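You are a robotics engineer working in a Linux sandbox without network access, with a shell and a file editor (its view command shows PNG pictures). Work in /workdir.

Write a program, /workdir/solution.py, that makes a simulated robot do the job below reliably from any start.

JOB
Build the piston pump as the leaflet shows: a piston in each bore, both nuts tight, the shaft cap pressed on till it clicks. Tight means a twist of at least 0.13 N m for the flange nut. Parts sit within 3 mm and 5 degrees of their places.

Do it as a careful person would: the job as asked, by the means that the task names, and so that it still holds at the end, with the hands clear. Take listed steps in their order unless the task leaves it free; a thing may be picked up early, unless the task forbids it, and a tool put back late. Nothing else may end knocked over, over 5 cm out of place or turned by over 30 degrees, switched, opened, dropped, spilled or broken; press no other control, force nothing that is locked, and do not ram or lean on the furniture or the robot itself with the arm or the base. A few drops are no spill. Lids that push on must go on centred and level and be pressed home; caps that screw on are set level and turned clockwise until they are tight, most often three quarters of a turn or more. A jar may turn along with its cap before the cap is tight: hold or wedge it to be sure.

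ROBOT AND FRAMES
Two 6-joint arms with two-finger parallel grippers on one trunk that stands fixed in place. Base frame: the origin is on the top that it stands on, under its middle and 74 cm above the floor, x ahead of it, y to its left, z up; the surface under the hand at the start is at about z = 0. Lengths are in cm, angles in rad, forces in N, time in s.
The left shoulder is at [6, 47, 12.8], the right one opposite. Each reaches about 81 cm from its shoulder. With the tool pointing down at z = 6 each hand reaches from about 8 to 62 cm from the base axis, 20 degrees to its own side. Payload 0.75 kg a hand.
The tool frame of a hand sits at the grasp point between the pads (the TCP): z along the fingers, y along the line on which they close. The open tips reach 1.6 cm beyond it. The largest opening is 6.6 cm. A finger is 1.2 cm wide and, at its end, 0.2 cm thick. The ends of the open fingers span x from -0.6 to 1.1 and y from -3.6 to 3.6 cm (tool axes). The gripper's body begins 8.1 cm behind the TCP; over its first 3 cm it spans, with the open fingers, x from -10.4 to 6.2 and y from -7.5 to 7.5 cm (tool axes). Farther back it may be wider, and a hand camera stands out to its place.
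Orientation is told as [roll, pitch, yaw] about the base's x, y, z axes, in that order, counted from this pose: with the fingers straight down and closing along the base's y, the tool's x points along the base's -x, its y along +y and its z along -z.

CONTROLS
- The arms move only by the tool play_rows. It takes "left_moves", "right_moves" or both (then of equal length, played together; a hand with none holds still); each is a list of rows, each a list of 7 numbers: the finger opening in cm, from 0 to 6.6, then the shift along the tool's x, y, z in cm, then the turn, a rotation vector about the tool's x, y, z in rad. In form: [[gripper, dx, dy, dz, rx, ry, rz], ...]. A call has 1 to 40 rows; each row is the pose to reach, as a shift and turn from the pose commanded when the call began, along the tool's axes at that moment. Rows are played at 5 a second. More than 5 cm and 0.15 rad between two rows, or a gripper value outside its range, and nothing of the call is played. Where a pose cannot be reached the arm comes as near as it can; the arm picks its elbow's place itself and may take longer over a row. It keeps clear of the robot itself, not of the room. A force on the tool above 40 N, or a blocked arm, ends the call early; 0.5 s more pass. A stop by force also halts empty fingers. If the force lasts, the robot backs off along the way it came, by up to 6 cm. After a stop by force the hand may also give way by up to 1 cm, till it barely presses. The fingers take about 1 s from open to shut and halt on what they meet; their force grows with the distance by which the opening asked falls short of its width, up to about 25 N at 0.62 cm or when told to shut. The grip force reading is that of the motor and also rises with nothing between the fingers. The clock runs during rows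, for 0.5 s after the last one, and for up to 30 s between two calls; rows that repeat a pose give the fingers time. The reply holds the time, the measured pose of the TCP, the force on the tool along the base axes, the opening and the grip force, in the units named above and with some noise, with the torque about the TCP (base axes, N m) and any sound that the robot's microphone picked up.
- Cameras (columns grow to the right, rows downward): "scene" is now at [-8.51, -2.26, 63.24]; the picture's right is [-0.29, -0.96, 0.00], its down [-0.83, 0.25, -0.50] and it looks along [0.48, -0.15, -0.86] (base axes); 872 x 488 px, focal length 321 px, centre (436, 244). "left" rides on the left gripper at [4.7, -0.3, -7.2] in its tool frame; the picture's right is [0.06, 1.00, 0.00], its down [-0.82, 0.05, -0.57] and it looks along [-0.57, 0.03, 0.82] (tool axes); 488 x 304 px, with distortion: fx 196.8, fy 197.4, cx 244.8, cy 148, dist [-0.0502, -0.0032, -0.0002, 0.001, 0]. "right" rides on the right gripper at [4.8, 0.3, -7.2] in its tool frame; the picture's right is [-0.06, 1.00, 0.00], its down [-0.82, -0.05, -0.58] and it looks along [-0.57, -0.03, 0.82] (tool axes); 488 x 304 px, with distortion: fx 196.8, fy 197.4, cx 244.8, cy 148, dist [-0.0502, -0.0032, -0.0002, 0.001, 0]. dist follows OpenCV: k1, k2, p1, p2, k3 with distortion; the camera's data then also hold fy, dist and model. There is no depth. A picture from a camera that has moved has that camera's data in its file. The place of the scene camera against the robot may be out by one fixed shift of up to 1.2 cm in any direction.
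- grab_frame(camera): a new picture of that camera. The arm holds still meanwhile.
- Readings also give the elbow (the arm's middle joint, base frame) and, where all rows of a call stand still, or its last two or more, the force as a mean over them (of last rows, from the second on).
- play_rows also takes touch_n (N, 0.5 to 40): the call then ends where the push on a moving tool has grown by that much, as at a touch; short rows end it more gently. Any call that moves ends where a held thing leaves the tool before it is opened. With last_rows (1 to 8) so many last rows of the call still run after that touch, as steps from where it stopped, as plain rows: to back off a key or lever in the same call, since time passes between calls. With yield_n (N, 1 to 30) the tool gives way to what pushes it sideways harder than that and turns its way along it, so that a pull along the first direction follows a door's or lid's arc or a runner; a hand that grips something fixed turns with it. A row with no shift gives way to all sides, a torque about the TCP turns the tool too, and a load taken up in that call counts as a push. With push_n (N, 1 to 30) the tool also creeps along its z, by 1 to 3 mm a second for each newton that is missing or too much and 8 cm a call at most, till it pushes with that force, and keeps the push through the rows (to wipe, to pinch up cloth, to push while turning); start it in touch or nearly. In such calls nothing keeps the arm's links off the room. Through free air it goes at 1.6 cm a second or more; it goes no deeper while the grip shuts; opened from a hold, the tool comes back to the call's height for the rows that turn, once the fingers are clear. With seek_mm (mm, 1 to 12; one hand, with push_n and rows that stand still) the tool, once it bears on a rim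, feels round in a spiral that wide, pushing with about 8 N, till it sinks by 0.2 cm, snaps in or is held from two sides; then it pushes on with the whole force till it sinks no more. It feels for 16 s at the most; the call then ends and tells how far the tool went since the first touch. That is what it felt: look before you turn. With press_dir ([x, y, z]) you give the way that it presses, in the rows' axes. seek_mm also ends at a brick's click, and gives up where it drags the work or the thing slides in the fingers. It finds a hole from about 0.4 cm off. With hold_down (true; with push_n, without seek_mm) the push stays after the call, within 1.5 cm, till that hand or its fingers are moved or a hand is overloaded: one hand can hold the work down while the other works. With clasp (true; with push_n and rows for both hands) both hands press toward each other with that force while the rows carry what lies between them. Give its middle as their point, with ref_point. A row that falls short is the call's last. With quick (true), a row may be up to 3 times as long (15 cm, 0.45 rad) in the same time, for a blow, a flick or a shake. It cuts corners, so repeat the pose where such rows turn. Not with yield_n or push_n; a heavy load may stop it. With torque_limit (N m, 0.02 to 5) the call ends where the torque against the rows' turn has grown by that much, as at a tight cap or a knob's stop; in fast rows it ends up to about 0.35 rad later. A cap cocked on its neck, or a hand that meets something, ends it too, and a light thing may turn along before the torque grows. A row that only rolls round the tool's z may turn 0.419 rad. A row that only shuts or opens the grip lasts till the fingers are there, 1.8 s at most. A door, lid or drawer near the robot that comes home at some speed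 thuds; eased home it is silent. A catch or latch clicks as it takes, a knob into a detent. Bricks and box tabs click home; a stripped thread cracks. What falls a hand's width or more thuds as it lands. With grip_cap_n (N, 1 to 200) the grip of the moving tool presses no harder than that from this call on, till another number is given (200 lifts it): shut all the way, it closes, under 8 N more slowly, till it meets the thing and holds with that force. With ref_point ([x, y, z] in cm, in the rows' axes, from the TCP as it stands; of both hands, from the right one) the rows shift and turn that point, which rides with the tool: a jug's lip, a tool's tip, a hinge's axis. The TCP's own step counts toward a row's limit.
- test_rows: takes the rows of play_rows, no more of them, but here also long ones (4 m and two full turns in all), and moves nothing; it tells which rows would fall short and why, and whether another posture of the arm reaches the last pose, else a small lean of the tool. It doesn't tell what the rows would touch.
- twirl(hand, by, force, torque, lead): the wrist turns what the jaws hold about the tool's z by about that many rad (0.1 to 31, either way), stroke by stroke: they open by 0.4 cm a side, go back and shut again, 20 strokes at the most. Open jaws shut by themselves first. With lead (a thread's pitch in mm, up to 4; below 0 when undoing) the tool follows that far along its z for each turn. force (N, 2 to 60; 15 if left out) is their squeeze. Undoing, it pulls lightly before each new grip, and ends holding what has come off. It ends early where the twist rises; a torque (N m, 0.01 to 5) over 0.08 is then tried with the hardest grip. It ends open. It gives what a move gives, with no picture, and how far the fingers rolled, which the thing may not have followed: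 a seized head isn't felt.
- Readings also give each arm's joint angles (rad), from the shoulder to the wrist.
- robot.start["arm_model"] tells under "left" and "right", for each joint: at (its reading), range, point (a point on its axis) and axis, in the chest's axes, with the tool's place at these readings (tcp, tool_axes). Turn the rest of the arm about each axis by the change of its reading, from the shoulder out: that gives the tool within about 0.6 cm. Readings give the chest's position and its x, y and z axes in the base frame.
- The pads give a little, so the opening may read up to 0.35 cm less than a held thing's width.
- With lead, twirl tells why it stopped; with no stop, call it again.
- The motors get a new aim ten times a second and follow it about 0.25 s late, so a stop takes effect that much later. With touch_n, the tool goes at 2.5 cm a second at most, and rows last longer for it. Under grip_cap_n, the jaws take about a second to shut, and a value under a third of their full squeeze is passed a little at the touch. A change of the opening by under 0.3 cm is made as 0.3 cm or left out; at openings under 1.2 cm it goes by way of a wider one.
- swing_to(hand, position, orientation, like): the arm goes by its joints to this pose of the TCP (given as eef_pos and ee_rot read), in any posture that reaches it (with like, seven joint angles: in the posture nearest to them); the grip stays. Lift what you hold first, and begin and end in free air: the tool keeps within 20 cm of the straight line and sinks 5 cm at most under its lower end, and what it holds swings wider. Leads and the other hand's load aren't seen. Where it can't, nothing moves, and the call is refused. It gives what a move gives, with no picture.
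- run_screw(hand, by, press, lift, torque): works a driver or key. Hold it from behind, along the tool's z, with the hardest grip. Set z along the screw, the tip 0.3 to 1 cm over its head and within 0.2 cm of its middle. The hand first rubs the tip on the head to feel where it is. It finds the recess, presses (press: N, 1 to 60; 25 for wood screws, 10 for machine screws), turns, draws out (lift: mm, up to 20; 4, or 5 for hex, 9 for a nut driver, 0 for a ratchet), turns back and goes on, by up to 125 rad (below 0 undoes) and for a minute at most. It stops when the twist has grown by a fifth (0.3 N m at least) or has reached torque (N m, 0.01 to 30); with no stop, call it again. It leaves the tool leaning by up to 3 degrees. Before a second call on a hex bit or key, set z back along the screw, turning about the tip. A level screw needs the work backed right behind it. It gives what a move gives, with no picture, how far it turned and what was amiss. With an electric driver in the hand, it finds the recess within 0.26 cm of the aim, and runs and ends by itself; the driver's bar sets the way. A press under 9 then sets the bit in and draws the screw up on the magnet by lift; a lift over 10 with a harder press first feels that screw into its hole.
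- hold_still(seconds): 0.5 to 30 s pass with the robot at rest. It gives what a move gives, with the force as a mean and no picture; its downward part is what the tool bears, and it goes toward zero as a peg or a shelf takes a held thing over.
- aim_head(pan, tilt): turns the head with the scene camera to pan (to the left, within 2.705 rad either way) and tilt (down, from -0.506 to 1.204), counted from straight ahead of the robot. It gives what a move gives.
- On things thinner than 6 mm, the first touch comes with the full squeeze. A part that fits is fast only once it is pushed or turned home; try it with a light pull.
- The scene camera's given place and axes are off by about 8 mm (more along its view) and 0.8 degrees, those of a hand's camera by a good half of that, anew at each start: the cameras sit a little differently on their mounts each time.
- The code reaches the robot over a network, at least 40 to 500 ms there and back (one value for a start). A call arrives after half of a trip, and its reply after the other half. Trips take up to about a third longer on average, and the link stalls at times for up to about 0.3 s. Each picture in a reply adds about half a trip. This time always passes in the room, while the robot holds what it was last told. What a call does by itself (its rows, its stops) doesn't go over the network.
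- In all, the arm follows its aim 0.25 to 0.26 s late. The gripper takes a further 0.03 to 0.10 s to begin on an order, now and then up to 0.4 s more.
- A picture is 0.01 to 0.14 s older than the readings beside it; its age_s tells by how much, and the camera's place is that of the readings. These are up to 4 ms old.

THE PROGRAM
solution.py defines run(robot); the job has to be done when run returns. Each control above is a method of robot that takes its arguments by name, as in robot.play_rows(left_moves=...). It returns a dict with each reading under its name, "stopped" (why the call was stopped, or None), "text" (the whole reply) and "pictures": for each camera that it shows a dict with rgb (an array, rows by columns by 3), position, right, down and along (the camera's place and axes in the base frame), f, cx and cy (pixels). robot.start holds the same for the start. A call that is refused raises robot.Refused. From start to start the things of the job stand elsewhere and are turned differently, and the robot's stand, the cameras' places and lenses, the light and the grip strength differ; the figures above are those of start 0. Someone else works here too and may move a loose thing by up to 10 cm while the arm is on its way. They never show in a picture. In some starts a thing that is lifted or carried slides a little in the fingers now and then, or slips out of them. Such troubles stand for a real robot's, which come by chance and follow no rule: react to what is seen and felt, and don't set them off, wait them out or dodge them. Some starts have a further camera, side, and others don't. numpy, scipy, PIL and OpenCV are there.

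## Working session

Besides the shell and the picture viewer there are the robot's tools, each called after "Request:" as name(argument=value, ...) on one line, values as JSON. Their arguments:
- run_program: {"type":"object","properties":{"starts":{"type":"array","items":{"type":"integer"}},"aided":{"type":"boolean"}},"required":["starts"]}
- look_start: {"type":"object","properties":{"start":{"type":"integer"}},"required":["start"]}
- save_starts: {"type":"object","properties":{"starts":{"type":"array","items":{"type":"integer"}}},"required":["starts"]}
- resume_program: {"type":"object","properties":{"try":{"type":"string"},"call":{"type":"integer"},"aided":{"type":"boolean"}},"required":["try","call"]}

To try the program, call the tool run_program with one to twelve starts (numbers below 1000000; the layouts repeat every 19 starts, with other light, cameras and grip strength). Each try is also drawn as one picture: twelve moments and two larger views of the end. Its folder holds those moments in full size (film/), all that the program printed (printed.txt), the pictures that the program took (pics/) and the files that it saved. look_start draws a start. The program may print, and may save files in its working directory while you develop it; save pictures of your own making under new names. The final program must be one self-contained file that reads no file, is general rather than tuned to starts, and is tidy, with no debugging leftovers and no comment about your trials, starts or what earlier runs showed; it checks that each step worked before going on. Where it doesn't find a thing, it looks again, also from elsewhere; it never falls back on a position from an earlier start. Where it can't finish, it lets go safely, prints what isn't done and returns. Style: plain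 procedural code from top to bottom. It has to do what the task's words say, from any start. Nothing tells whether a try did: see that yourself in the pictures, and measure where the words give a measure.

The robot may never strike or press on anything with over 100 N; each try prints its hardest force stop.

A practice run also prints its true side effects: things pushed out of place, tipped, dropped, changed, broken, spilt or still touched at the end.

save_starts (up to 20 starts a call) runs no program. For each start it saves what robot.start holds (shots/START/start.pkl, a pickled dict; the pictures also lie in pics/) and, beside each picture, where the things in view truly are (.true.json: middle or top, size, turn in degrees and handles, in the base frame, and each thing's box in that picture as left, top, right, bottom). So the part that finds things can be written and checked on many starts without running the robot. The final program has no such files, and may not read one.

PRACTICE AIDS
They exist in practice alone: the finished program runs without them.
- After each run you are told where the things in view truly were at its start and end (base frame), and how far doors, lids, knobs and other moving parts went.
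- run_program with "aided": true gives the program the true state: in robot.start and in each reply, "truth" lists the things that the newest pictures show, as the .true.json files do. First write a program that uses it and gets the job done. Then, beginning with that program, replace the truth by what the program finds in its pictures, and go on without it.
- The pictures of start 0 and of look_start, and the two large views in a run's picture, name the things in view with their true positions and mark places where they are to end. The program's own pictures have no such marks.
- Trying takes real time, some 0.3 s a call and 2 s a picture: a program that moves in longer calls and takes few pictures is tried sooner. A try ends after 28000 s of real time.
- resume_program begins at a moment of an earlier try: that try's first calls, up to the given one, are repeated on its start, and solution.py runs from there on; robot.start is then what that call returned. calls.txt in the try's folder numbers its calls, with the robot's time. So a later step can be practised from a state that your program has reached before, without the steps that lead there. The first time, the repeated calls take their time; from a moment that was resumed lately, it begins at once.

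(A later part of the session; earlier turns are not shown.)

```bash
cd /workdir/dev; cat src/a_geometry.py src/b_arm.py
```

```text
"""Assembles the piston pump with two arms and their hand cameras.

Every thing has an edge model. Fitting these models to the pictures feeds one Kalman filter, which holds the poses
of the things together with the errors of the arms and cameras. Lengths are in cm, angles in rad.
"""
from collections import namedtuple

import cv2
import numpy as np
from scipy.spatial.transform import Rotation

HANDS = ('left', 'right')
ARMS = {}
BODIES = {}
STATE = {}
TURN = 2 * np.pi
inv = np.linalg.inv
norm = np.linalg.norm


class Mishap(Exception):
    """The part that it names is not where it should be, and has to be found again."""


class Stuck(Exception):
    """The job cannot go on."""


# ---------------------------------------------------------------- poses

def frame(position=(0, 0, 0), rotation=(0, 0, 0)):
    pose = np.eye(4)
    pose[:3, :3] = cv2.Rodrigues(np.array(rotation, float))[0]
    pose[:3, 3] = position
    return pose


def upright(x=0.0, y=0.0, z=0.0, yaw=0.0):
    return frame((x, y, z), (0, 0, yaw))


def raised(pose, height):
    return upright(z=height) @ pose


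def twist(pose):
    return np.r_[pose[:3, 3], Rotation.from_matrix(pose[:3, :3]).as_rotvec()]


def adjoint(pose):
    turn = pose[:3, :3]
    return np.block([[turn, np.cross(pose[:3, 3], turn.T).T], [np.zeros((3, 3)), turn]])


def moved(pose, points):
    return points @ pose[:3, :3].T + pose[:3, 3]


def carried(pose, edges):
    return np.c_[moved(pose, edges[:, :3]), edges[:, 3:] @ pose[:3, :3].T]


def yaw_of(pose):
    return np.arctan2(pose[1, 0], pose[0, 0])


def lean_of(pose):
    return np.arccos(np.clip(pose[2, 2], -1, 1))


def levelled(pose):
    return upright(*pose[:3, 3], yaw_of(pose))


def wrapped(angle, period=TURN):
    return (angle + period / 2) % period - period / 2


def polar(radius, angle):
    return radius * np.cos(angle), radius * np.sin(angle)


# ---------------------------------------------------------------- shapes
# A shape is a list of pieces: ('edge', points with tangents), ('wall', an upright cylinder whose outline depends
# on the view) and ('solid', the faces of a convex volume, which hides edges and is kept clear of).

FACES = 22


def ring(radius, z, x=0.0, y=0.0, start=0.0, end=TURN):
    count = int(np.clip(max(radius, 1.3) * (end - start) / 0.3, 6, 44))
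    angle = start + (end - start) * (np.arange(count) + 0.5) / count
    cos, sin = np.cos(angle), np.sin(angle)
    return [('edge', np.c_[x + radius * cos, y + radius * sin, z + 0 * cos, -sin, cos, 0 * cos])]


def line(first, last, spacing=0.6):
    first, span = np.array(first, float), np.subtract(last, first)
    count = int(np.clip(norm(span) / spacing, 3, 28))
    share = (np.arange(count)[:, None] + 0.5) / count
    return [('edge', np.c_[first + share * span, np.tile(span / norm(span), (count, 1))])]


def outline(corners, z):
    return [piece for k in range(len(corners)) for piece in line((*corners[k - 1], z), (*corners[k], z))]


def solid(faces):
    faces = np.array(faces, float)
    return [('solid', np.resize(faces / norm(faces[:, :3], axis=1, keepdims=True), (FACES, 4)))]


def prism(angles, reaches, bottom, top, x=0.0, y=0.0):
    cos, sin = np.cos(angles), np.sin(angles)
    return solid([*np.c_[cos, sin, 0 * cos, reaches + x * cos + y * sin], (0, 0, 1, top), (0, 0, -1, -bottom)])


def cuboid(length, width, bottom, top, x=0.0, y=0.0):
    return prism(np.arange(4) * TURN / 4, np.array([length, width, length, width]) / 2, bottom, top, x, y)


def block(length, width, bottom, top, x=0.0, y=0.0):
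    corners = [(x + a * length / 2, y + b * width / 2) for a, b in ((-1, -1), (1, -1), (1, 1), (-1, 1))]
    return outline(corners, top) + cuboid(length, width, bottom, top, x, y)


def rod(radius, bottom, top, x=0.0, y=0.0):
    return [('wall', (x, y, radius, bottom, top))] + prism(np.arange(20) * TURN / 20, radius * 0.99, bottom, top, x, y)


def disc(radius, bottom, top, x=0.0, y=0.0):
    return rod(radius, bottom, top, x, y) + ring(radius, top, x, y) + ring(radius, bottom, x, y)


def seven_holes(radius, z):
    return [piece for k in range(7) for piece in ring(radius, z, *polar(BORE_CIRCLE, k * TURN / 7))]


def flange(bottom, top):
    bend = np.arccos((4.0 - 1.6) / STUD)
    pieces = []
    for z in (bottom, top):
        for side, base in ((1, 0.0), (-1, np.pi)):
            pieces += ring(1.6, z, side * STUD, 0, base - bend, base + bend)
            pieces += ring(4.0, z, 0, 0, base + bend, base + np.pi - bend)
            for flank in (base + bend, base - bend):
                x, y = polar(1.6, flank)
                pieces += line((*polar(4.0, flank), z), (side * STUD + x, y, z))
    half = np.array([-bend, -0.8, -0.4, 0, 0.4, 0.8, bend, 1.45, 1.69])
    angles = np.r_[half, half + np.pi]
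    return pieces + prism(angles, np.maximum(4.0, STUD * np.abs(np.cos(angles)) + 1.6) - 0.03, bottom, top)


def fingers(opening):
    pieces = []
    for side in (1, -1):
        y = opening / 2
        pieces += line((0.915, side * (y + 0.299), 1.4), (1.505, side * (y + 1.616), -1.6), 0.22)
        pieces += line((0.0, side * (y - 0.009), 1.628), (0.75, side * (y + 0.007), 1.66), 0.15)
        pieces += line((-0.195, side * (y + 0.019), 1.4), (-2.318, side * (y + 0.605), -4.4), 0.22)
        pieces += solid([(0, 0, 1, 1.6), (0, 0, -1, 7.0), (1, 0, 0.197, 1.17), (-1, 0, 0.366, 0.69),
                         (0, -side, -0.101, -y - 0.18), (0, side, 0.439, y + 0.89)])
        pieces += cuboid(2.6, 2.5, -7.0, -2.6, 1.3, side * (y + 1.7))
    return pieces


STUD = 6.8
BORE_CIRCLE = 2.1
PISTON_SOCKETS = [(-6, -2), (-2, -2), (2, -2), (6, -2), (-4, 2), (0, 2), (4, 2)]
HEXAGON = [polar(0.98, (k + 0.5) * TURN / 6) for k in range(6)]
SHAPES = {
    'base': block(22, 12, 0, 1.2) + flange(1.2, 4.0) + rod(0.79, 4.0, 5.5) + ring(0.66, 5.6)
    + [piece for x in (-1, 1) for piece in rod(0.49, 4.0, 6.9, x * STUD) + ring(0.41, 7.0, x * STUD)
       + cuboid(1.5, 2.0, 1.2, 2.8, x * 2.1, -4.2) + ring(0.75, 1.3, x * 10, 5) + ring(0.75, 1.3, x * 10, -5)],
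    'plate rack': block(25, 8, 0, 1.2) + [piece for x in (-8.5, 0, 8.5) for piece in rod(1.3, 1.2, 2.4, x)[1:]],
    'piston rack': block(17, 8.4, 0, 1.2) + [piece for at in PISTON_SOCKETS for piece in block(2.4, 2.4, 1.2, 3, *at)],
    'shaft rack': block(16, 9, 0, 1.2) + block(3.2, 3.2, 1.2, 4, 5.5, 2.2),
    'valve plate': disc(2.88, 0, 0.6) + ring(0.91, 0.6)
    + [piece for r in (1.83, 2.36) for a in (0, np.pi) for piece in ring(r, 0.6, start=a + 0.5, end=a + 2.6)],
    'barrel': disc(2.88, 0, 3.97) + rod(1.0, 4, 5) + ring(1.0, 5) + ring(0.87, 5) + seven_holes(0.6, 3.97),
    'collar': disc(1.49, 0, 0.9) + rod(1.25, 0.9, 1.4) + ring(1.25, 1.4) + ring(1.09, 1.4),
    'retainer': disc(2.88, 0, 0.4) + ring(1.325, 0.4) + seven_holes(0.61, 0.4),
    'piston': disc(0.79, 4.27, 4.7) + rod(0.52, 3.5, 4.27) + ring(0.48, 3.45) + disc(0.545, 0.03, 3.04),
    'shaft': rod(0.79, 0.1, 10.7) + ring(0.72, 10.78) + ring(0.75, 0.05),
    'thrust plate': disc(2.88, 0, 0.6) + ring(0.91, 0.6),
    'bearing': disc(1.74, 0, 1.1) + ring(0.87, 1.1) + ring(1.12, 1.1) + ring(1.43, 1.1),
    'housing': flange(0, 1.2) + disc(3.58, 1.2, 7.8) + disc(2.39, 7.8, 9.8) + ring(0.95, 9.8)
    + ring(0.54, 1.2, STUD) + ring(0.54, 1.2, -STUD),
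    'nut': rod(1.09, 0, 0.2) + ring(1.09, 0.2) + ring(0.5, 1.4) + prism(np.arange(6) * TURN / 6, 0.84, 0, 1.4)
    + outline(HEXAGON, 1.4) + [piece for corner in HEXAGON for piece in line((*corner, 0.3), (*corner, 1.3))],
    'cap': disc(1.09, 0, 1.9),
    'leaflet': [piece for x in (-21, 21) for piece in line((x, 0, 0), (x, 15.3, 26.4), 1.5)]
    + line((-21, 0, 0.1), (21, 0, 0.1), 1.5) + line((-21, 15.3, 26.4), (21, 15.3, 26.4), 1.5)
    + solid([(1, 0, 0, 21), (-1, 0, 0, 21), (0, 0, -1, 0), (0, 0, 1, 26.5), (0, -26.4, 15.3, 0), (0, 26.5, 3.7, 511)]),
}
# The flanks of lying steel mirror the table, so that it looks slimmer than it is.
SLIM = {'piston': rod(0.33, 0.03, 3.1) + ring(0.33, 0.03) + rod(0.5, 3.5, 4.27) + rod(0.76, 4.27, 4.7) + ring(0.76, 4.7),
        'shaft': disc(0.47, 0.1, 10.7)}
RACKS = {
    'plate rack': {'valve plate': (-8.5, 0, 2.4), 'retainer': (0, 0, 2.4), 'thrust plate': (8.5, 0, 2.4)},
    'piston rack': {f'piston {k + 1}': (*at, 1.2) for k, at in enumerate(PISTON_SOCKETS)},
    'shaft rack': {'collar': (-5.5, 2.2, 1.2), 'bearing': (0, 2.0, 1.2), 'shaft': (5.5, 2.2, 1.2),
                   'nut 1': (-5.5, -2.6, 1.2), 'nut 2': (-0.5, -2.6, 1.2), 'cap': (4.5, -2.8, 1.2)},
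}
# A part's width between the pads, the height at which they pinch it, how far the fingertips reach past that, the
# opening to come with, its own height, and how many turned poses of it look the same.
Part = namedtuple('Part', 'width pinch depth opening height symmetry')
ROUND = 42
PARTS = {'valve plate': Part(5.76, 0.35, 0.25, 6.6, 0.6, 2), 'barrel': Part(5.76, 3.1, 0.9, 6.6, 5.0, 7),
         'collar': Part(2.98, 0.6, 0.35, 4.0, 1.4, ROUND), 'retainer': Part(5.76, 0.2, 0.4, 6.6, 0.4, 7),
         'piston': Part(1.38, 4.48, 1.25, 3.0, 4.7, ROUND), 'shaft': Part(1.58, 7.4, 1.1, 2.8, 10.8, ROUND),
         'thrust plate': Part(5.76, 0.3, 0.4, 6.6, 0.6, ROUND), 'bearing': Part(3.48, 0.65, 0.4, 4.5, 1.1, ROUND),
         'housing': Part(4.78, 9.0, 0.8, 6.2, 9.8, 2), 'nut': Part(1.68, 0.9, 0.5, 2.8, 1.4, 6),
         'cap': Part(2.18, 1.3, 0.7, 3.2, 1.9, ROUND)}


def kind_of(name):
    return name.rstrip(' 1234567')


def part_of(name):
    return PARTS[kind_of(name)]


def pieces_of(shape, kind):
    return [data for sort, data in shape if sort == kind]


# ---------------------------------------------------------------- arm geometry

LOWEST = np.array([-2.95, -1.70, 0.10, -2.95, 0.15, -2.92])
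HIGHEST = np.array([2.95, 1.17, 3.00, 2.95, 2.15, 2.92])
POINTING_DOWN = np.diag([-1.0, 1.0, -1.0, 1.0])


def about_y(angle):
    cos, sin = np.cos(angle), np.sin(angle)
    return np.array([[cos, 0, sin], [0, 1, 0], [-sin, 0, cos]])


def about_z(angle):
    cos, sin = np.cos(angle), np.sin(angle)
    return np.array([[cos, -sin, 0], [sin, cos, 0], [0, 0, 1]])


def links(hand, q):
    """The tool's pose at these joint angles, with a point on each joint's axis and the axes."""
    upper = about_z(q[0]) @ about_y(q[1])
    fore = upper @ about_y(q[2]) @ about_z(q[3])
    tool = np.eye(4)
    tool[:3, :3] = fore @ about_y(q[4]) @ about_z(q[5])
    shoulder = ARMS[hand]['shoulder']
    elbow = shoulder + upper @ (6, 0, 30)
    wrist = elbow + 30 * fore[:, 2]
    tool[:3, 3] = wrist + 20 * tool[:3, 2]
    return (tool, np.array([shoulder, shoulder, elbow, wrist, wrist, wrist]),
            np.array([(0, 0, 1), upper[:, 1], upper[:, 1], fore[:, 2], fore[:, 1], tool[:3, 2]]))


def joints_for(hand, tool):
    wrist = tool[:3, 3] - 20 * tool[:3, 2] - ARMS[hand]['shoulder']
    upper, crank = np.hypot(6, 30), np.arctan2(6, 30)
    bend = np.arccos(np.clip((wrist @ wrist - upper ** 2 - 900) / (60 * upper), -1, 1))
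    waist = np.arctan2(wrist[1], wrist[0])
    rise = np.arctan2(np.hypot(*wrist[:2]), wrist[2]) - np.arctan2(30 * np.sin(bend), upper + 30 * np.cos(bend))
    rest = (about_z(waist) @ about_y(rise + bend)).T @ tool[:3, :3]
    return np.array([waist, rise - crank, bend + crank, np.arctan2(rest[1, 2], rest[0, 2]),
                     np.arccos(np.clip(rest[2, 2], -1, 1)), np.arctan2(rest[2, 1], -rest[2, 0])])


def in_range(q, margin=0.0):
    return bool(np.all(q > LOWEST + margin) and np.all(q < HIGHEST - margin) and q[2] > 0.45 + margin)


def error_terms(q):
    """How the eight error parameters (six offsets, and the sag of shoulder and elbow) show in the joints."""
    terms = np.eye(6, 8)
    terms[2, 7] = np.sin(q[1] + q[2]) - 0.8
    terms[1, 6] = np.sin(q[1] + 0.2) + 0.6 * terms[2, 7] - 0.4
    return terms


def true_tool(hand, q):
    """Where the tool truly is when the motors read q."""
    arm = ARMS[hand]
    tool = links(hand, q + error_terms(q) @ arm['errors'][:8])[0]
    return frame(arm['errors'][8:11]) @ tool @ frame(arm['errors'][11:14], arm['errors'][14:])


def motor_angles(hand, tool):
    """What the motors must read for the tool to be truly at this pose."""
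    errors = ARMS[hand]['errors']
    q = joints_for(hand, frame(-errors[8:11]) @ tool @ inv(frame(errors[11:14], errors[14:])))
    return q - error_terms(q) @ errors[:8]


def tool_pose(position, heading, tilt=0.0):
    """The tool at a position, its camera looking along the heading, its fingers tilted that way from straight down."""
    return upright(*position, heading) @ frame(rotation=(0, -tilt, 0)) @ POINTING_DOWN


def bearing_from(hand, point):
    shoulder = ARMS[hand]['shoulder']
    return np.arctan2(point[1] - shoulder[1], point[0] - shoulder[0])


def range_from(hand, point):
    return norm(point[:2] - ARMS[hand]['shoulder'][:2])


# ---------------------------------------------------------------- the filter

SLOT = 6
DRIFT = np.array([0.06, 0.06, 0.06, 0.003, 0.003, 0.003])
ARM_DOUBT = np.r_[0.015, 0.015, 0.015, 0.03, 0.03, 0.03, 0.008, 0.008, 0.6, 0.6, 0.6, DRIFT]
MOUNT_DOUBT = (0.3, 0.3, 0.55, 0.006, 0.006, 0.006)
MOUNTS = {'left': frame((4.76, -0.28, -7.15), (-0.4898, -0.4619, 1.4594)),
          'right': frame((4.76, 0.29, -7.15), (-0.4686, -0.4981, 1.5740))}


def new_slot(size):
    used = len(STATE['cov'])
    STATE['cov'] = np.pad(STATE['cov'], (0, size))
    return slice(used, used + size)


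def forget(slot, doubt):
    STATE['cov'][slot, :] = 0
    STATE['cov'][:, slot] = 0
    STATE['cov'][slot, slot] = np.diag(np.square(doubt))


def about(pose, doubt):
    """A doubt that is given in a frame which is placed relative to a body."""
    return adjoint(pose) * doubt


def loosen(name, doubt):
    slot, spread = BODIES[name]['slot'], np.diag(doubt) if np.ndim(doubt) == 1 else doubt
    STATE['cov'][slot, slot] += spread @ spread.T


def place_body(name, parent, pose, doubt):
    """Enters a body, or enters it anew, at a pose relative to its parent: another body, a hand or the room (None)."""
    slot = BODIES[name]['slot'] if name in BODIES else STATE['spare'].pop() if STATE['spare'] else new_slot(SLOT)
    BODIES[name] = {'parent': parent, 'pose': pose, 'slot': slot}
    forget(slot, doubt)


def pose_of(name):
    if name is None:
        return np.eye(4)
    if name in ARMS:
        return true_tool(name, ARMS[name]['q'])
    return pose_of(BODIES[name]['parent']) @ BODIES[name]['pose']


def sensitivity(name):
    """How a body's pose in the room changes with the filter's state."""
    if name is None:
        return np.zeros((6, len(STATE['cov'])))
    if name in BODIES:
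        result = sensitivity(BODIES[name]['parent'])
        result[:, BODIES[name]['slot']] += adjoint(pose_of(name))
        return result
    arm = ARMS[name]
    terms = error_terms(arm['q'])
    _, points, axes = links(name, arm['q'] + terms @ arm['errors'][:8])
    result = sensitivity(None)
    result[:, arm['slot']] = np.c_[np.c_[np.cross(points, axes), axes].T @ terms, np.eye(6, 3), adjoint(pose_of(name))]
    return result


def relative(name, other):
    """A body's pose as seen from another, how that changes with the state, and its covariance."""
    pose = pose_of(name)
    change = adjoint(inv(pose)) @ (sensitivity(name) - sensitivity(other))
    return inv(pose_of(other)) @ pose, change, change @ STATE['cov'] @ change.T + 1e-9 * np.eye(6)


def take_in(name, other, pose, cov):
    """Updates the filter with a better pose and covariance of one body relative to another."""
    _, change, prior = relative(name, other)
    gain = STATE['cov'] @ change.T @ inv(prior)
    for _ in range(3):
        step = gain @ twist(inv(pose_of(name)) @ pose_of(other) @ pose)
        for arm in ARMS.values():
            arm['errors'] = arm['errors'] + step[arm['slot']]
        for body in BODIES.values():
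            body['pose'] = body['pose'] @ frame(step[body['slot']][:3], step[body['slot']][3:])
    result = STATE['cov'] - gain @ (prior - cov) @ gain.T
    STATE['cov'] = (result + result.T) / 2


def let_drift(hand, keep):
    """The part of an arm's error that its model does not explain fades and is renewed as the arm moves."""
    arm = ARMS[hand]
    slot = slice(arm['slot'].stop - SLOT, arm['slot'].stop)
    arm['errors'][-SLOT:] *= keep
    STATE['cov'][slot, :] *= keep
    STATE['cov'][:, slot] *= keep
    STATE['cov'][slot, slot] += np.diag((1 - keep ** 2) * DRIFT ** 2)


def read_tool(reply, hand):
    turn = Rotation.from_euler('xyz', reply[hand + '_ee_rot']).as_rotvec()
    return frame(reply[hand + '_eef_pos'], turn) @ POINTING_DOWN


def note(reply):
    for hand, arm in ARMS.items():
        q = joints_for(hand, read_tool(reply, hand))
        let_drift(hand, np.exp(-0.002 - norm(q - arm['q']) / 0.5))
        arm['q'], arm['width'] = q, reply[hand + '_width']
    sounds = reply['text'].partition('heard:')[2]
    STATE['clicks'] += 'click' in sounds or 'snap' in sounds
    return reply


def begin(robot):
    start = robot.start
    BODIES.clear()
    STATE.update(robot=robot, cov=np.zeros((0, 0)), spare=[], clicks=0, busy=None, last_seen={}, leads=[],
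                 stock={'barrel', 'housing', *(part for parts in RACKS.values() for part in parts)})
    for hand in HANDS:
        arm = ARMS[hand] = {'shoulder': np.round(np.add(start['chest position'], start['arm_model'][hand]['point'][1]), 1),
                            'errors': np.zeros(len(ARM_DOUBT)), 'slot': new_slot(len(ARM_DOUBT)), 'trims': {},
                            'width': start[hand + '_width'], 'opening': OPEN, 'held': None, 'in step': False}
        tool = read_tool(start, hand)
        arm['q'] = arm['command'] = joints_for(hand, tool)
        arm['camera shift'] = start['pictures'][hand]['position'] - (tool @ MOUNTS[hand])[:3, 3]
        forget(arm['slot'], ARM_DOUBT)
        place_body(hand + ' camera', hand, MOUNTS[hand], MOUNT_DOUBT)
        place_body(hand + ' fingers', hand, np.eye(4), np.full(6, 1e-4))


# ---------------------------------------------------------------- moving

OPEN = 6.6
# How far a command has to lead its joint to lower or to raise the angle, and how that grows with the arm's reach.
LEAD = np.array([[-4, -32, -14, -4, -5, -4], [4, -2, 1, 4, 6, 4]]) / 1000
LEAD_PER_CM = np.array([[0, -0.85, 0, 0, 0, 0], [0, -0.4, 0, 0, 0, 0]]) / 1000
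ROWS_PER_CALL = 28


def rows_through(hand, commands, openings):
    """Pairs of opening and joint command, with steps that are too long for a row split up."""
    steps, last = [], ARMS[hand]['command']
    for opening, q in zip(openings, commands):
        change = twist(inv(links(hand, last)[0]) @ links(hand, q)[0])
        longest_turn = 0.4 if np.array_equal(q[:5], last[:5]) else 0.135
        count = 1 + int(max(norm(change[:3]) / 4.5, norm(change[3:]) / longest_turn))
        steps += [(opening, between) for between in np.linspace(last, q, count + 1)[1:]]
        last = q
    return steps


def has_let_slip(hand):
    arm = ARMS[hand]
    return arm['held'] and arm['width'] < part_of(arm['held']).width - 0.7


def send(hand, commands, openings=(), **options):
    """Plays joint commands as rows. The first rows may have openings of their own; the others have the arm's."""
    arm = ARMS[hand]
    steps = rows_through(hand, commands, [*openings] + [arm['opening']] * len(commands))
    while True:
        batch, steps = steps[:ROWS_PER_CALL], steps[ROWS_PER_CALL:]
        back = inv(links(hand, arm['command'])[0])
        rows = [[float(opening), *twist(back @ links(hand, q)[0]).tolist()] for opening, q in batch]
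        reply = note(STATE['robot'].play_rows(**{hand + '_moves': rows}, **options))
        arm['command'] = arm['q'] if reply['stopped'] else batch[-1][1]
        arm['in step'] &= not reply['stopped']
        if has_let_slip(hand):
            raise Mishap(arm['held'])
        if reply['stopped'] or not steps:
            return reply


def leads(hand, q):
    """The leads that lower, hold and raise each joint's angle in this posture."""
    lower, higher = LEAD + LEAD_PER_CM * (range_from(hand, links(hand, q)[1][3]) - 35)
    return np.array([lower, (lower + higher) / 2, higher])


def follow(hand, path, trim=0.0, **options):
    """Runs through joint angles, with each command leading its joint by what friction takes in that direction."""
    rest, way, commands = ARMS[hand]['q'], np.ones(6, int), []
    for q in path:
        going = np.abs(q - rest) > 0.0008
        way, rest = np.where(going, 2 * (q > rest), way), np.where(going, q, rest)
        commands.append(q + leads(hand, q)[way, np.arange(6)] + trim)
    return send(hand, commands, **options)


def timed(hand, path, speed):
    """Resamples a dense joint path into rows of at most that many cm, easing in and out."""
    tools = [links(hand, q)[0] for q in path]
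    steps = np.array([twist(inv(a) @ b) for a, b in zip(tools, tools[1:])])
    lengths = np.maximum(norm(steps[:, :3], axis=1) / speed, norm(steps[:, 3:], axis=1) / 0.095)
    along = np.r_[0, np.cumsum(lengths + 1e-9)]
    count = int(np.ceil(along[-1] + min(1.4, along[-1] * 0.7)))
    pace = np.minimum(1, 0.45 * np.minimum(np.arange(count) + 1, np.arange(count, 0, -1)))
    marks = np.cumsum(pace) / pace.sum() * along[-1]
    return np.array([np.interp(marks, along, column) for column in np.transpose(path)]).T


def straight(hand, first, last):
    """Joint angles along a straight line between two true poses of the tool."""
    change = twist(inv(first) @ last)
    count = 2 + int(max(norm(change[:3]), norm(change[3:]) * 15))
    return [motor_angles(hand, first @ frame(change[:3] * k, change[3:] * k)) for k in np.linspace(0, 1, count)]


def slide(hand, tool, speed=2.0):
    return follow(hand, timed(hand, straight(hand, pose_of(hand), tool), speed))


def set_grip(hand, opening):
    ARMS[hand]['opening'] = opening
    return send(hand, [ARMS[hand]['command']] * 2)


def get_in_step(hand):
    """Rows count from the commanded pose, which is known only roughly after a stop. A swing sets it exactly."""
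    arm = ARMS[hand]
    q = np.clip(arm['q'], LOWEST, HIGHEST) - (0, 0.02, 0, 0, 0, 0)
    goal = links(hand, q)[0] @ POINTING_DOWN
    try:
        reply = note(STATE['robot'].swing_to(
            hand=hand, position=goal[:3, 3].tolist(), like=np.insert(q, 2, 0).tolist(),
            orientation=Rotation.from_matrix(goal[:3, :3]).as_euler('xyz').tolist()))
    except STATE['robot'].Refused:
        return
    arm['command'], arm['in step'] = arm['q'] if reply['stopped'] else q, not reply['stopped']
```

```bash
cd /workdir/dev; cat src/c_vision.py src/d_find.py
```

```text
# ---------------------------------------------------------------- fitting edge models to pictures

BORDER = np.array([26, 16])
RANDOM = np.random.default_rng(0)


def has_toppled(name):
    return not BODIES[name]['parent'] and is_lying(BODIES[name]['pose'])


def shape_of(name):
    if kind_of(name) in SLIM and has_toppled(name):
        return SLIM[kind_of(name)]
    if kind_of(name) in SHAPES:
        return SHAPES[kind_of(name)]
    return fingers(ARMS[BODIES[name]['parent']]['width']) if name.endswith('fingers') else []


def solids_of(names, origin):
    """The faces of these bodies' solids, in the frame whose pose is given."""
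    found = [np.zeros((0, FACES, 4))]
    for name in names:
        faces = np.array(pieces_of(shape_of(name), 'solid')).reshape(-1, FACES, 4)
        pose = inv(origin) @ pose_of(name)
        normals = faces[..., :3] @ pose[:3, :3].T
        found.append(np.dstack([normals, faces[..., 3] + normals @ pose[:3, 3]]))
    return np.concatenate(found)


def hidden(points, eye, solids, skip, grow):
    """Which points the solids hide from the eye. Each line of sight starts a little way off its point."""
    sight = eye - points
    start = points + skip * sight / norm(sight, axis=1, keepdims=True)
    normals = solids[..., :3].reshape(-1, 3).T.astype(np.float32)
    outside = start.astype(np.float32) @ normals - (solids[..., 3].ravel() + grow).astype(np.float32)
    rate = sight.astype(np.float32) @ normals
    crossing = (-outside / np.where(np.abs(rate) < 1e-6, 1e-6, rate)).reshape(len(points), -1, FACES)
    entering = (rate <= -1e-6).reshape(crossing.shape)
    return (np.where(entering, crossing, 0).max(2, initial=0) < np.where(entering, 1, crossing).min(2, initial=1)).any(1)


def edges_of(name, eye):
    """A body's edges as points with tangents, its outlines as seen from the eye included (all in its own frame)."""
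    shape, lying = shape_of(name), has_toppled(name)
    edges = pieces_of(shape, 'edge')
    for x, y, radius, bottom, top in pieces_of(shape, 'wall'):
        facing = np.arctan2(eye[1] - y, eye[0] - x)
        spread = np.arccos(radius / max(radius, np.hypot(eye[0] - x, eye[1] - y)))
        for angle in (facing + spread, facing - spread) if spread > 0.3 and (lying or top - bottom > 0.8) else ():
            foot = np.add((x, y), polar(radius, angle))
            edges += pieces_of(line((*foot, bottom), (*foot, top), 0.12 if lying else 0.4), 'edge')
    return np.vstack(edges)


def children(name):
    return [other for other, body in BODIES.items() if body['parent'] == name]


def project(view, points):
    return points[..., :2] / np.maximum(points[..., 2:], 1.0) * view['focal'] + view['centre']


def sample(image, pixels, how=cv2.INTER_LINEAR):
    return cv2.remap(image, pixels.astype(np.float32), None, how, borderMode=cv2.BORDER_CONSTANT)


def visible_edges(view, name):
    """The edges of a body, and for a rack those of its parts, that the picture should show; and their share of all."""
    origin = pose_of(name)
    camera = inv(origin) @ pose_of(view['camera'])
    group = [name] + (children(name) if name in RACKS else [])
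    edges = []
    for member in group:
        pose = inv(origin) @ pose_of(member)
        edges.append(carried(pose, edges_of(member, (inv(pose) @ camera)[:3, 3])))
    edges = np.vstack(edges)
    if not name.endswith('fingers'):
        edges = edges[~hidden(edges[:, :3], camera[:3, 3], solids_of(group, origin), 0.08, -0.01)]
    total = len(edges)
    points = moved(inv(camera), edges[:, :3])
    edges = edges[(points[:, 2] > 2) & (sample(view['valid'], project(view, points)[None])[0] > 0.99)]
    others = solids_of([other for other in BODIES if other not in group], origin)
    if len(edges):
        edges = edges[~hidden(edges[:, :3], camera[:3, 3], others, 0.35, 0.1)]
    return edges, len(edges) / max(total, 1)


def linearised(view, edges, pose):
    """The edges' pixels and unit normals, and how the pixels move with the body's pose."""
    points = moved(pose, edges[:, :3])
    scale = view['focal'][:, None] / points[:, 2, None, None]
    by_point = scale * np.concatenate([np.tile(np.eye(2), (len(points), 1, 1)), -points[:, :2, None] / points[:, 2:, None]], 2)
    by_shift = by_point @ pose[:3, :3]
    along = (by_shift @ edges[:, 3:, None])[..., 0]
    normals = np.c_[-along[:, 1], along[:, 0]] / (norm(along, axis=1, keepdims=True) + 1e-9)
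    return project(view, points), normals, np.concatenate([by_shift, np.cross(edges[:, None, :3], by_shift)], 2)


def doubled(normals):
    return np.stack([normals[..., 0] ** 2 - normals[..., 1] ** 2, 2 * normals[..., 0] * normals[..., 1]], -1)


def edge_field(view, blur):
    if blur not in view['fields']:
        view['fields'][blur] = cv2.GaussianBlur(view['fields'][0], (0, 0), blur)
    return view['fields'][blur]


def likely_poses(view, edges, pose, cov):
    """Samples poses from the prior and narrows them down to those whose edges fall on edges of the picture."""
    edges = edges[::1 + len(edges) // 220]
    _, normals, motion = linearised(view, edges, pose)
    stiffness = np.einsum('nki,nkj->ij', motion, motion) / len(edges)
    reach = np.sqrt(np.trace(stiffness @ cov))
    if reach < 0.8:
        return [pose]
    prior, weights = inv(cov), doubled(normals)
    trials = RANDOM.standard_normal((int(np.clip(reach * 150, 300, 2000)), 6)) @ np.linalg.cholesky(cov).T * 1.3
    blurs = [blur for blur in (4, 2.5, 1.5, 0.8) if blur < max(0.9, reach / 2.5)] + [0.8]
    for blur in blurs:
        points = edges[:, :3] + trials[:, None, :3] + np.cross(trials[:, None, 3:], edges[:, :3])
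        scores = (sample(edge_field(view, blur), project(view, moved(pose, points))) * weights).mean((1, 2))
        scores -= 0.0008 * np.einsum('ki,ij,kj->k', trials, prior, trials)
        best = []
        for trial in trials[np.argsort(-scores)[:200]]:
            gaps = np.array(best).reshape(-1, 6) - trial
            if len(best) < 16 and np.all(np.einsum('ki,ij,kj->k', gaps, stiffness, gaps) > (0.6 + blur / 2) ** 2):
                best.append(trial)
        step = np.linalg.cholesky(inv(3 * prior + 4 * stiffness / blur ** 2))
        trials = np.vstack([best, np.repeat(best, 30, 0) + RANDOM.standard_normal((len(best) * 30, 6)) @ step.T])
    return [pose] + [pose @ frame(trial[:3], trial[3:]) for trial in best[:4]]


def nearest_edges(view, pixels, normals, window):
    """How far along its normal each point finds an edge of the picture, and how clear that edge is."""
    steps = np.arange(-window - 1, window + 1.01, 0.5)
    strip = sample(view['image'], pixels[:, None] + normals[:, None] * steps[:, None], cv2.INTER_CUBIC)
    slope, steps = norm(strip[:, 2:] - strip[:, :-2], axis=2), steps[2:-2]
    before, middle, after = slope[:, :-2], slope[:, 1:-1], slope[:, 2:]
    merit = (middle >= before) * (middle > after) * np.sqrt(middle) * np.exp(-0.75 * (steps / window) ** 2)
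    pick = np.arange(len(pixels)), merit.argmax(1)
    bend = np.minimum(before[pick] - 2 * middle[pick] + after[pick], -1e-6)
    offsets = steps[pick[1]] + np.clip(0.25 * (before[pick] - after[pick]) / bend, -0.25, 0.25)
    agreement = (sample(view['fields'][0], (pixels + normals * offsets[:, None])[None])[0] * doubled(normals)).sum(1)
    return offsets, (merit[pick] > 0) * np.clip(1.6 * agreement - 0.1, 0, 1)


def refined(view, edges, pose, prior_pose, cov):
    """Pulls a pose onto the picture's edges. Gives its merit, the share of edges found, the pose and its covariance."""
    prior = inv(cov)
    worth = min(1, 50 / len(edges)) / 0.3 ** 2
    for window in (3, 2.5, 2, 2, 1.5):
        pixels, normals, motion = linearised(view, edges, pose)
        offsets, clarity = nearest_edges(view, pixels, normals, window)
        slopes = np.einsum('nk,nki->ni', normals, motion)
        away, step = twist(inv(prior_pose) @ pose), np.zeros(6)
        for _ in range(3):
            weights = worth * clarity / (1 + ((offsets - slopes @ step) / (0.35 * window)) ** 2)
            known = prior + slopes.T @ (slopes * weights[:, None])
            step = np.linalg.solve(known, slopes.T @ (weights * offsets) - prior @ away)
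        pose = pose @ frame(step[:3], step[3:])
    support = np.mean(clarity * np.exp(-((offsets - slopes @ step) / 0.9) ** 2))
    return support - 0.002 * (away + step) @ prior @ (away + step), support, pose, inv(known)


def best_fit(view, name, search=None):
    """Fits one body. The search for it spans the filter's doubt, or at most the given one."""
    edges, share = visible_edges(view, name)
    if len(edges) < 12:
        return {'merit': 0.0, 'support': 0.0, 'share': 0.0}
    pose, _, cov = relative(name, view['camera'])
    span = cov if search is None else inv(inv(cov) + np.diag(np.array(search) ** -2.0))
    fits = [refined(view, edges, guess, pose, cov) for guess in likely_poses(view, edges, pose, span)]
    return dict(zip(('merit', 'support', 'pose', 'cov'), max(fits, key=lambda found: found[0])), share=share, count=len(edges))


def fit(view, name, least=0.45, search=None):
    """Fits one body and, if enough of its edges are there, takes the result into the filter."""
    found = best_fit(view, name, search)
    if found['merit'] >= least:
        take_in(name, view['camera'], found['pose'], found['cov'])
    return found['merit'] >= least


def evidence(view):
    """How far a picture bears out the whole scene: edges that are there count for it, and missing ones against it."""
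    total = 0
    for name, body in BODIES.items():
        known = kind_of(name) in SHAPES and name != 'leaflet' and body['parent'] not in RACKS
        edges = visible_edges(view, name)[0] if known else []
        if len(edges):
            pixels, normals, _ = linearised(view, edges, inv(pose_of(view['camera'])) @ pose_of(name))
            offsets, clarity = nearest_edges(view, pixels, normals, 1.5)
            total += np.sum(clarity * np.exp(-(offsets / 0.9) ** 2) - 0.3)
    return total


def evidence_with(view, name, found):
    """The evidence with a body at a fitted pose. A body gains nothing here by borrowing the edges of another."""
    body = BODIES[name]
    pose, body['pose'] = body['pose'], inv(pose_of(body['parent'])) @ pose_of(view['camera']) @ found['pose']
    total, body['pose'] = evidence(view), pose
    return total


def track(view, name, *shifts):
    """Fits a body that may have shifted in one of these ways. It has, if that explains the picture clearly better."""
    found, cov = best_fit(view, name), STATE['cov']
    kept = cov
    for shift in shifts:
        STATE['cov'] = cov.copy()
        loosen(name, shift)
        shifted = best_fit(view, name)
        if shifted['merit'] > max(found['merit'] + 0.07, 0.45):
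            if evidence_with(view, name, shifted) > evidence_with(view, name, found) + 0.08 * found['count']:
                found, kept = shifted, STATE['cov']
    STATE['cov'] = kept
    if found['merit'] >= 0.4:
        take_in(name, view['camera'], found['pose'], found['cov'])
    return found['merit'] >= 0.4


def view_of(hand, picture):
    """Undistorts a hand camera's picture and works out its edge directions."""
    axes = Rotation.from_matrix(np.transpose([picture['right'], picture['down'], picture['along']])).as_rotvec()
    ARMS[hand]['q'] = joints_for(hand, frame(picture['position'] - ARMS[hand]['camera shift'], axes) @ inv(MOUNTS[hand]))
    lens = np.array([[picture['f'], 0, picture['cx']], [0, picture.get('fy', picture['f']), picture['cy']], [0, 0, 1]])
    pinhole = lens.copy()
    pinhole[:2, 2] += BORDER
    rgb = np.asarray(picture['rgb'], np.float32)
    size = tuple((rgb.shape[1::-1] + 2 * BORDER).tolist())
    source = cv2.initUndistortRectifyMap(lens, np.array(picture.get('dist', np.zeros(5))), None, pinhole, size, cv2.CV_32FC2)[0]
    valid = cv2.erode(sample(np.ones(rgb.shape[:2], np.float32), source), np.ones((7, 7)))
    image = cv2.GaussianBlur(cv2.remap(rgb, source, None, cv2.INTER_CUBIC, borderMode=cv2.BORDER_REPLICATE), (0, 0), 0.55)
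    evened = 255 * (np.maximum(cv2.GaussianBlur(image, (0, 0), 0.5) + 12, 0) / 255) ** 0.7
    across, down = cv2.Sobel(evened, -1, 1, 0) / 8, cv2.Sobel(evened, -1, 0, 1) / 8
    field = np.dstack([(across ** 2 - down ** 2).sum(2), (2 * across * down).sum(2)])
    field *= (valid / ((across ** 2 + down ** 2).sum(2) + 6.0 ** 2))[..., None]
    return {'hand': hand, 'camera': hand + ' camera', 'q': ARMS[hand]['q'], 'image': image, 'valid': valid,
            'fields': {0: field}, 'focal': np.diag(pinhole)[:2], 'centre': pinhole[:2, 2]}


def look(hand):
    return view_of(hand, STATE['robot'].grab_frame(camera=hand)['pictures'][hand])


# ---------------------------------------------------------------- finding things

ON_TABLE = (5, 5, 0.02, 0.001, 0.001, 0.3)
IN_RACK = (0.05, 0.05, 0.02, 0.005, 0.005, 0.05)
GUIDED = (0.06, 0.06, 0.25, 0.012, 0.012, 0.2)
PERCHED = (0.08, 0.08, 0.15, 0.07, 0.07, 0.2)
NUDGED = np.array([0.5, 0.5, 0.02, 0.003, 0.003, 0.08])
PAINTED = {'base': ('blue', 22, 12), 'plate rack': ('green', 25, 8), 'piston rack': ('green', 17, 8.4), 'shaft rack': ('green', 16, 9)}
HUES = {'green': (80, 185), 'blue': (195, 240)}
LANDMARKS = (*PAINTED, 'barrel', 'housing')


def camera_of(view):
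    return true_tool(view['hand'], view['q']) @ BODIES[view['camera']]['pose']


def on_plane(view, pixels, height):
    camera = pose_of(view['camera'])
    rays = np.c_[(pixels - view['centre']) / view['focal'], np.ones(len(pixels))] @ camera[:3, :3].T
    return camera[:3, 3] + rays * (height - camera[2, 3]) / np.minimum(rays[:, 2:], -0.01)


def in_work_area(points):
    return np.min([norm(points[..., :2] - arm['shoulder'][:2], axis=-1) for arm in ARMS.values()], 0) < 76


def patches(view, colour):
    """Patches of a paint as rectangles on the table: middle, direction, length and width."""
    hue, saturation, value = cv2.split(cv2.cvtColor(np.maximum(view['image'], 0), cv2.COLOR_RGB2HSV))
    mask = (hue > HUES[colour][0]) & (hue < HUES[colour][1]) & (saturation > 0.2) & (value > 35) & (view['valid'] > 0)
    mask = cv2.morphologyEx(mask.astype(np.uint8), cv2.MORPH_CLOSE, np.ones((3, 3)))
    found = []
    for contour in cv2.findContours(mask, cv2.RETR_EXTERNAL, cv2.CHAIN_APPROX_NONE)[0]:
        points = on_plane(view, contour[:, 0], 1.2)
        if cv2.contourArea(contour) > 150 and in_work_area(points).all():
            middle, sides, angle = cv2.minAreaRect(points[:, :2].astype(np.float32))
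            if 4 < min(sides) < 18 and 8 < max(sides) < 31:
                found.append((np.array(middle), np.radians(angle + 90 * (sides[1] > sides[0])), max(sides), min(sides)))
    return found


def drop_body(name):
    for child in children(name):
        drop_body(child)
    STATE['spare'].append(BODIES.pop(name)['slot'])


def lose(name):
    """Forgets a thing that is not where it was, but not where to begin looking for it."""
    STATE['leads'] = [lead for lead in STATE['leads'] if lead[1] != name]
    if name in BODIES:
        STATE['last_seen'].update(dict.fromkeys([name, *children(name)], pose_of(name)[:3, 3]))
        drop_body(name)


def enter(name, pose):
    """Enters a thing that stands on the table, a rack together with its parts."""
    place_body(name, None, pose, ON_TABLE)
    for part, position in RACKS.get(name, {}).items():
        if part in STATE['stock']:
            place_body(part, name, frame(position), IN_RACK)


def choose(view, guesses):
    """Tries (name, pose) guesses on a picture and keeps the best, if it is good and clearly the best at its place.
    Guesses that are nearly good enough become leads for a closer look."""
    results = []
    for name, pose in guesses:
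        enter(name, pose)
        found = best_fit(view, name, (0.6, 0.6, 0.6, 0.03, 0.03, 0.05))
        drop_body(name)
        if found['merit'] > 0.38 and found['share'] > 0.6:
            results.append((found['merit'], name, pose, found))
    results.sort(key=lambda result: -result[0])
    for merit, name, pose, found in results[:1]:
        rivals = [other[0] for other in results[1:] if name in RACKS]
        if merit > max([0.42, *rivals]) + 0.08:
            enter(name, pose)
            take_in(name, view['camera'], found['pose'], found['cov'])
    STATE['leads'] += [(merit, name, pose[:3, 3]) for merit, name, pose, _ in results if name not in BODIES]


def seen_at(view, points, spots):
    """A body's points in the camera's frame, for each (x, y, z, yaw) spot in the room at which it may stand."""
    flat = np.exp(1j * spots[:, 3:]) * (points[:, 0] + 1j * points[:, 1])
    return moved(inv(camera_of(view)), np.dstack([flat.real, flat.imag, points[:, 2] + 0 * flat.real]) + spots[:, None, :3])


def agreement(view, edges, spots, blur):
    """How well the picture bears out these edges at each spot."""
    scores = [[]]
    for first in range(0, len(spots), 4000):
        points, ahead = (seen_at(view, edges[:, :3] + step * edges[:, 3:], spots[first:first + 4000]) for step in (0, 0.1))
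        pixels = project(view, points)
        along = project(view, ahead) - pixels
        weights = -doubled(along / (norm(along, axis=2, keepdims=True) + 1e-9))
        scores.append(((sample(edge_field(view, blur), pixels) * weights).sum(2) * (points[..., 2] > 2)).mean(1))
    return np.concatenate(scores)


def circles_of(edges):
    """The edges that stay the same as a part turns about its axis."""
    return edges[(np.abs((edges[:, :2] * edges[:, 3:5]).sum(1)) < 1e-6) & (edges[:, 5] == 0)]


def round_guesses(view, name, height=0.0):
    """Where on the table a round part may stand, judged by the circles on top of it."""
    rows, columns = np.mgrid[8:view['image'].shape[0] - 8:1.5, 8:view['image'].shape[1] - 8:1.5]
    edges = np.vstack(pieces_of(shape_of_kind(name), 'edge'))
    top = edges[:, 2].max()
    circles = circles_of(edges[edges[:, 2] > 0.75 * top])
    points = on_plane(view, np.c_[columns.ravel(), rows.ravel()], height + top)
    points = points[in_work_area(points) & (norm(points - pose_of(view['camera'])[:3, 3], axis=1) < 70)]
    spots = np.c_[points[:, :2], np.full(len(points), height), np.zeros(len(points))]
    circles = circles[::1 + len(circles) // 60]
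    scores = agreement(view, circles, spots, 0.8)
    guesses = []
    while len(guesses) < 6 and scores.max(initial=0) > 0.2:
        spot = spots[scores.argmax()]
        scores[norm(spots - spot, axis=1) < 1.5] = 0
        turned = spot + np.outer(np.arange(0, TURN / part_of(name).symmetry, 0.06), (0, 0, 0, 1))
        guesses.append(upright(*turned[agreement(view, edges[edges[:, 2] > 0], turned, 0.8).argmax()]))
    return guesses


def shape_of_kind(name):
    return SHAPES[kind_of(name)]


def places_of(names):
    return [pose_of(name)[:3, 3] for name in names if name in BODIES]


def is_near(point, places, distance):
    return any(norm(place[:2] - point[:2]) < distance for place in places)


def is_taken(point, name):
    """Whether something other than this thing stands at a place on the table."""
    return clearance(np.array([[*point[:2], 0.5]]), obstacles([name, 'leaflet'])[1:]) < 1


def survey(view):
    """Fits the things that are known and looks for the others."""
    loose = [name for name in LANDMARKS if name in BODIES and BODIES[name]['parent'] is None]
    shares = {name: visible_edges(view, name)[1] for name in loose}
    for name in sorted(loose, key=lambda known: (known not in PAINTED, -shares[known])):
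        plain = shares[name] > 0.75 and norm(relative(name, view['camera'])[0][:3, 3]) < 55
        if shares[name] > 0.4 and not fit(view, name, 0.42) and plain and name != 'base' and not track(view, name, NUDGED):
            lose(name)
    for colour in HUES:
        for middle, direction, length, width in patches(view, colour):
            names = [name for name, paint in PAINTED.items() if paint[0] == colour]
            missing = [name for name in names if name not in BODIES and not is_near(middle, places_of(names), 8)]
            choose(view, [(name, upright(*middle, 0, direction + flip)) for name in missing for flip in (0, np.pi)
                          if -1.5 < length - PAINTED[name][1] < 3 and -1.2 < width - PAINTED[name][2] < 4])
            STATE['leads'] += [(0.3, name, np.array([*middle, 0])) for name in missing]
    for name in ('barrel', 'housing'):
        if name in loose and name in BODIES and name in STATE['stock'] and is_taken(pose_of(name)[:3, 3], name):
            drop_body(name)
        if name not in BODIES and name in STATE['stock']:
            choose(view, [(name, pose) for pose in round_guesses(view, name) if not is_taken(pose[:3, 3], name)])


def print_map(view):
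    """Positive where the picture shows printed paper, negative on bare floor and on colours."""
    _, saturation, value = cv2.split(cv2.cvtColor(np.maximum(view['image'], 0), cv2.COLOR_RGB2HSV))
    busy = cv2.blur((norm(view['fields'][0], axis=2) > 0.55).astype(np.float32), (13, 13))
    grey = np.clip((0.32 - cv2.GaussianBlur(saturation, (0, 0), 1.5)) / 0.06, 0, 1)
    rating = grey * np.clip(busy * 5 - 0.2, -0.2, 1) - (1 - grey)
    return cv2.GaussianBlur((rating * (value > 50) * view['valid']).astype(np.float32), (0, 0), 3)


def find_leaflet(views):
    """Finds the leaflet's stand, so that the arms can keep clear of it. It stands behind the pump's base."""
    base = pose_of('base')
    spots = np.mgrid[-45:46:2.5, 10:61:2.5, 0:1, -0.8:0.81:0.1].reshape(4, -1).T
    spots = np.c_[moved(base, spots[:, :3]), spots[:, 3] + yaw_of(base)]
    face = np.array([(x, 15.3 * up, 26.4 * up) for x in np.linspace(-19, 19, 6) for up in (0.08, 0.36, 0.64, 0.92)])
    edges = np.vstack(pieces_of(SHAPES['leaflet'], 'edge'))
    maps = [print_map(view) for view in views]
    for blur, keep, scatter in ((0, 100, 2.0), (4, 60, 1.2), (2.5, 20, 0.6), (1.5, 10, 0.3), (0.8, 1, 0)):
        scores = 0
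        for view, printed in zip(views, maps):
            points = seen_at(view, face, spots)
            scores += (sample(printed, project(view, points)) * (points[..., 2] > 2)).mean(1)
            scores += 1.5 * agreement(view, edges, spots, blur) if blur else 0
        spots = np.repeat(spots[np.argsort(-scores)[:keep]], 2000 // keep, 0)
        spots += RANDOM.standard_normal(spots.shape) * (1, 1, 0, 0.04) * scatter
    if scores.max() > 0.4:
        place_body('leaflet', 'base', inv(base) @ upright(*spots[0]), np.full(6, 1e-4))
    return scores.max() > 0.4


def face_base(views):
    """The base's outline is the same either way round. Its yellow ports tell its front."""
    ports = np.array([(x, y, 2.4) for x in (-2.1, 2.1) for y in (-4.9, -4.5, -4.1)])
    front = 0
    for view in views:
        for side in (1, -1):
            points = moved(inv(camera_of(view)) @ pose_of('base'), ports * (1, side, 1))
            red, green, blue = sample(view['image'], project(view, points)[None])[0].T
            front += side * np.sum(np.maximum(2 * green - red - blue - 25, 0) * (red > green) * (points[:, 2] > 2))
    if front < 0:
        slot, signs = BODIES['base']['slot'], np.array([-1, -1, 1, -1, -1, 1])
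        BODIES['base']['pose'] = BODIES['base']['pose'] @ upright(yaw=np.pi)
        STATE['cov'][slot, :] *= signs[:, None]
        STATE['cov'][:, slot] *= signs
```

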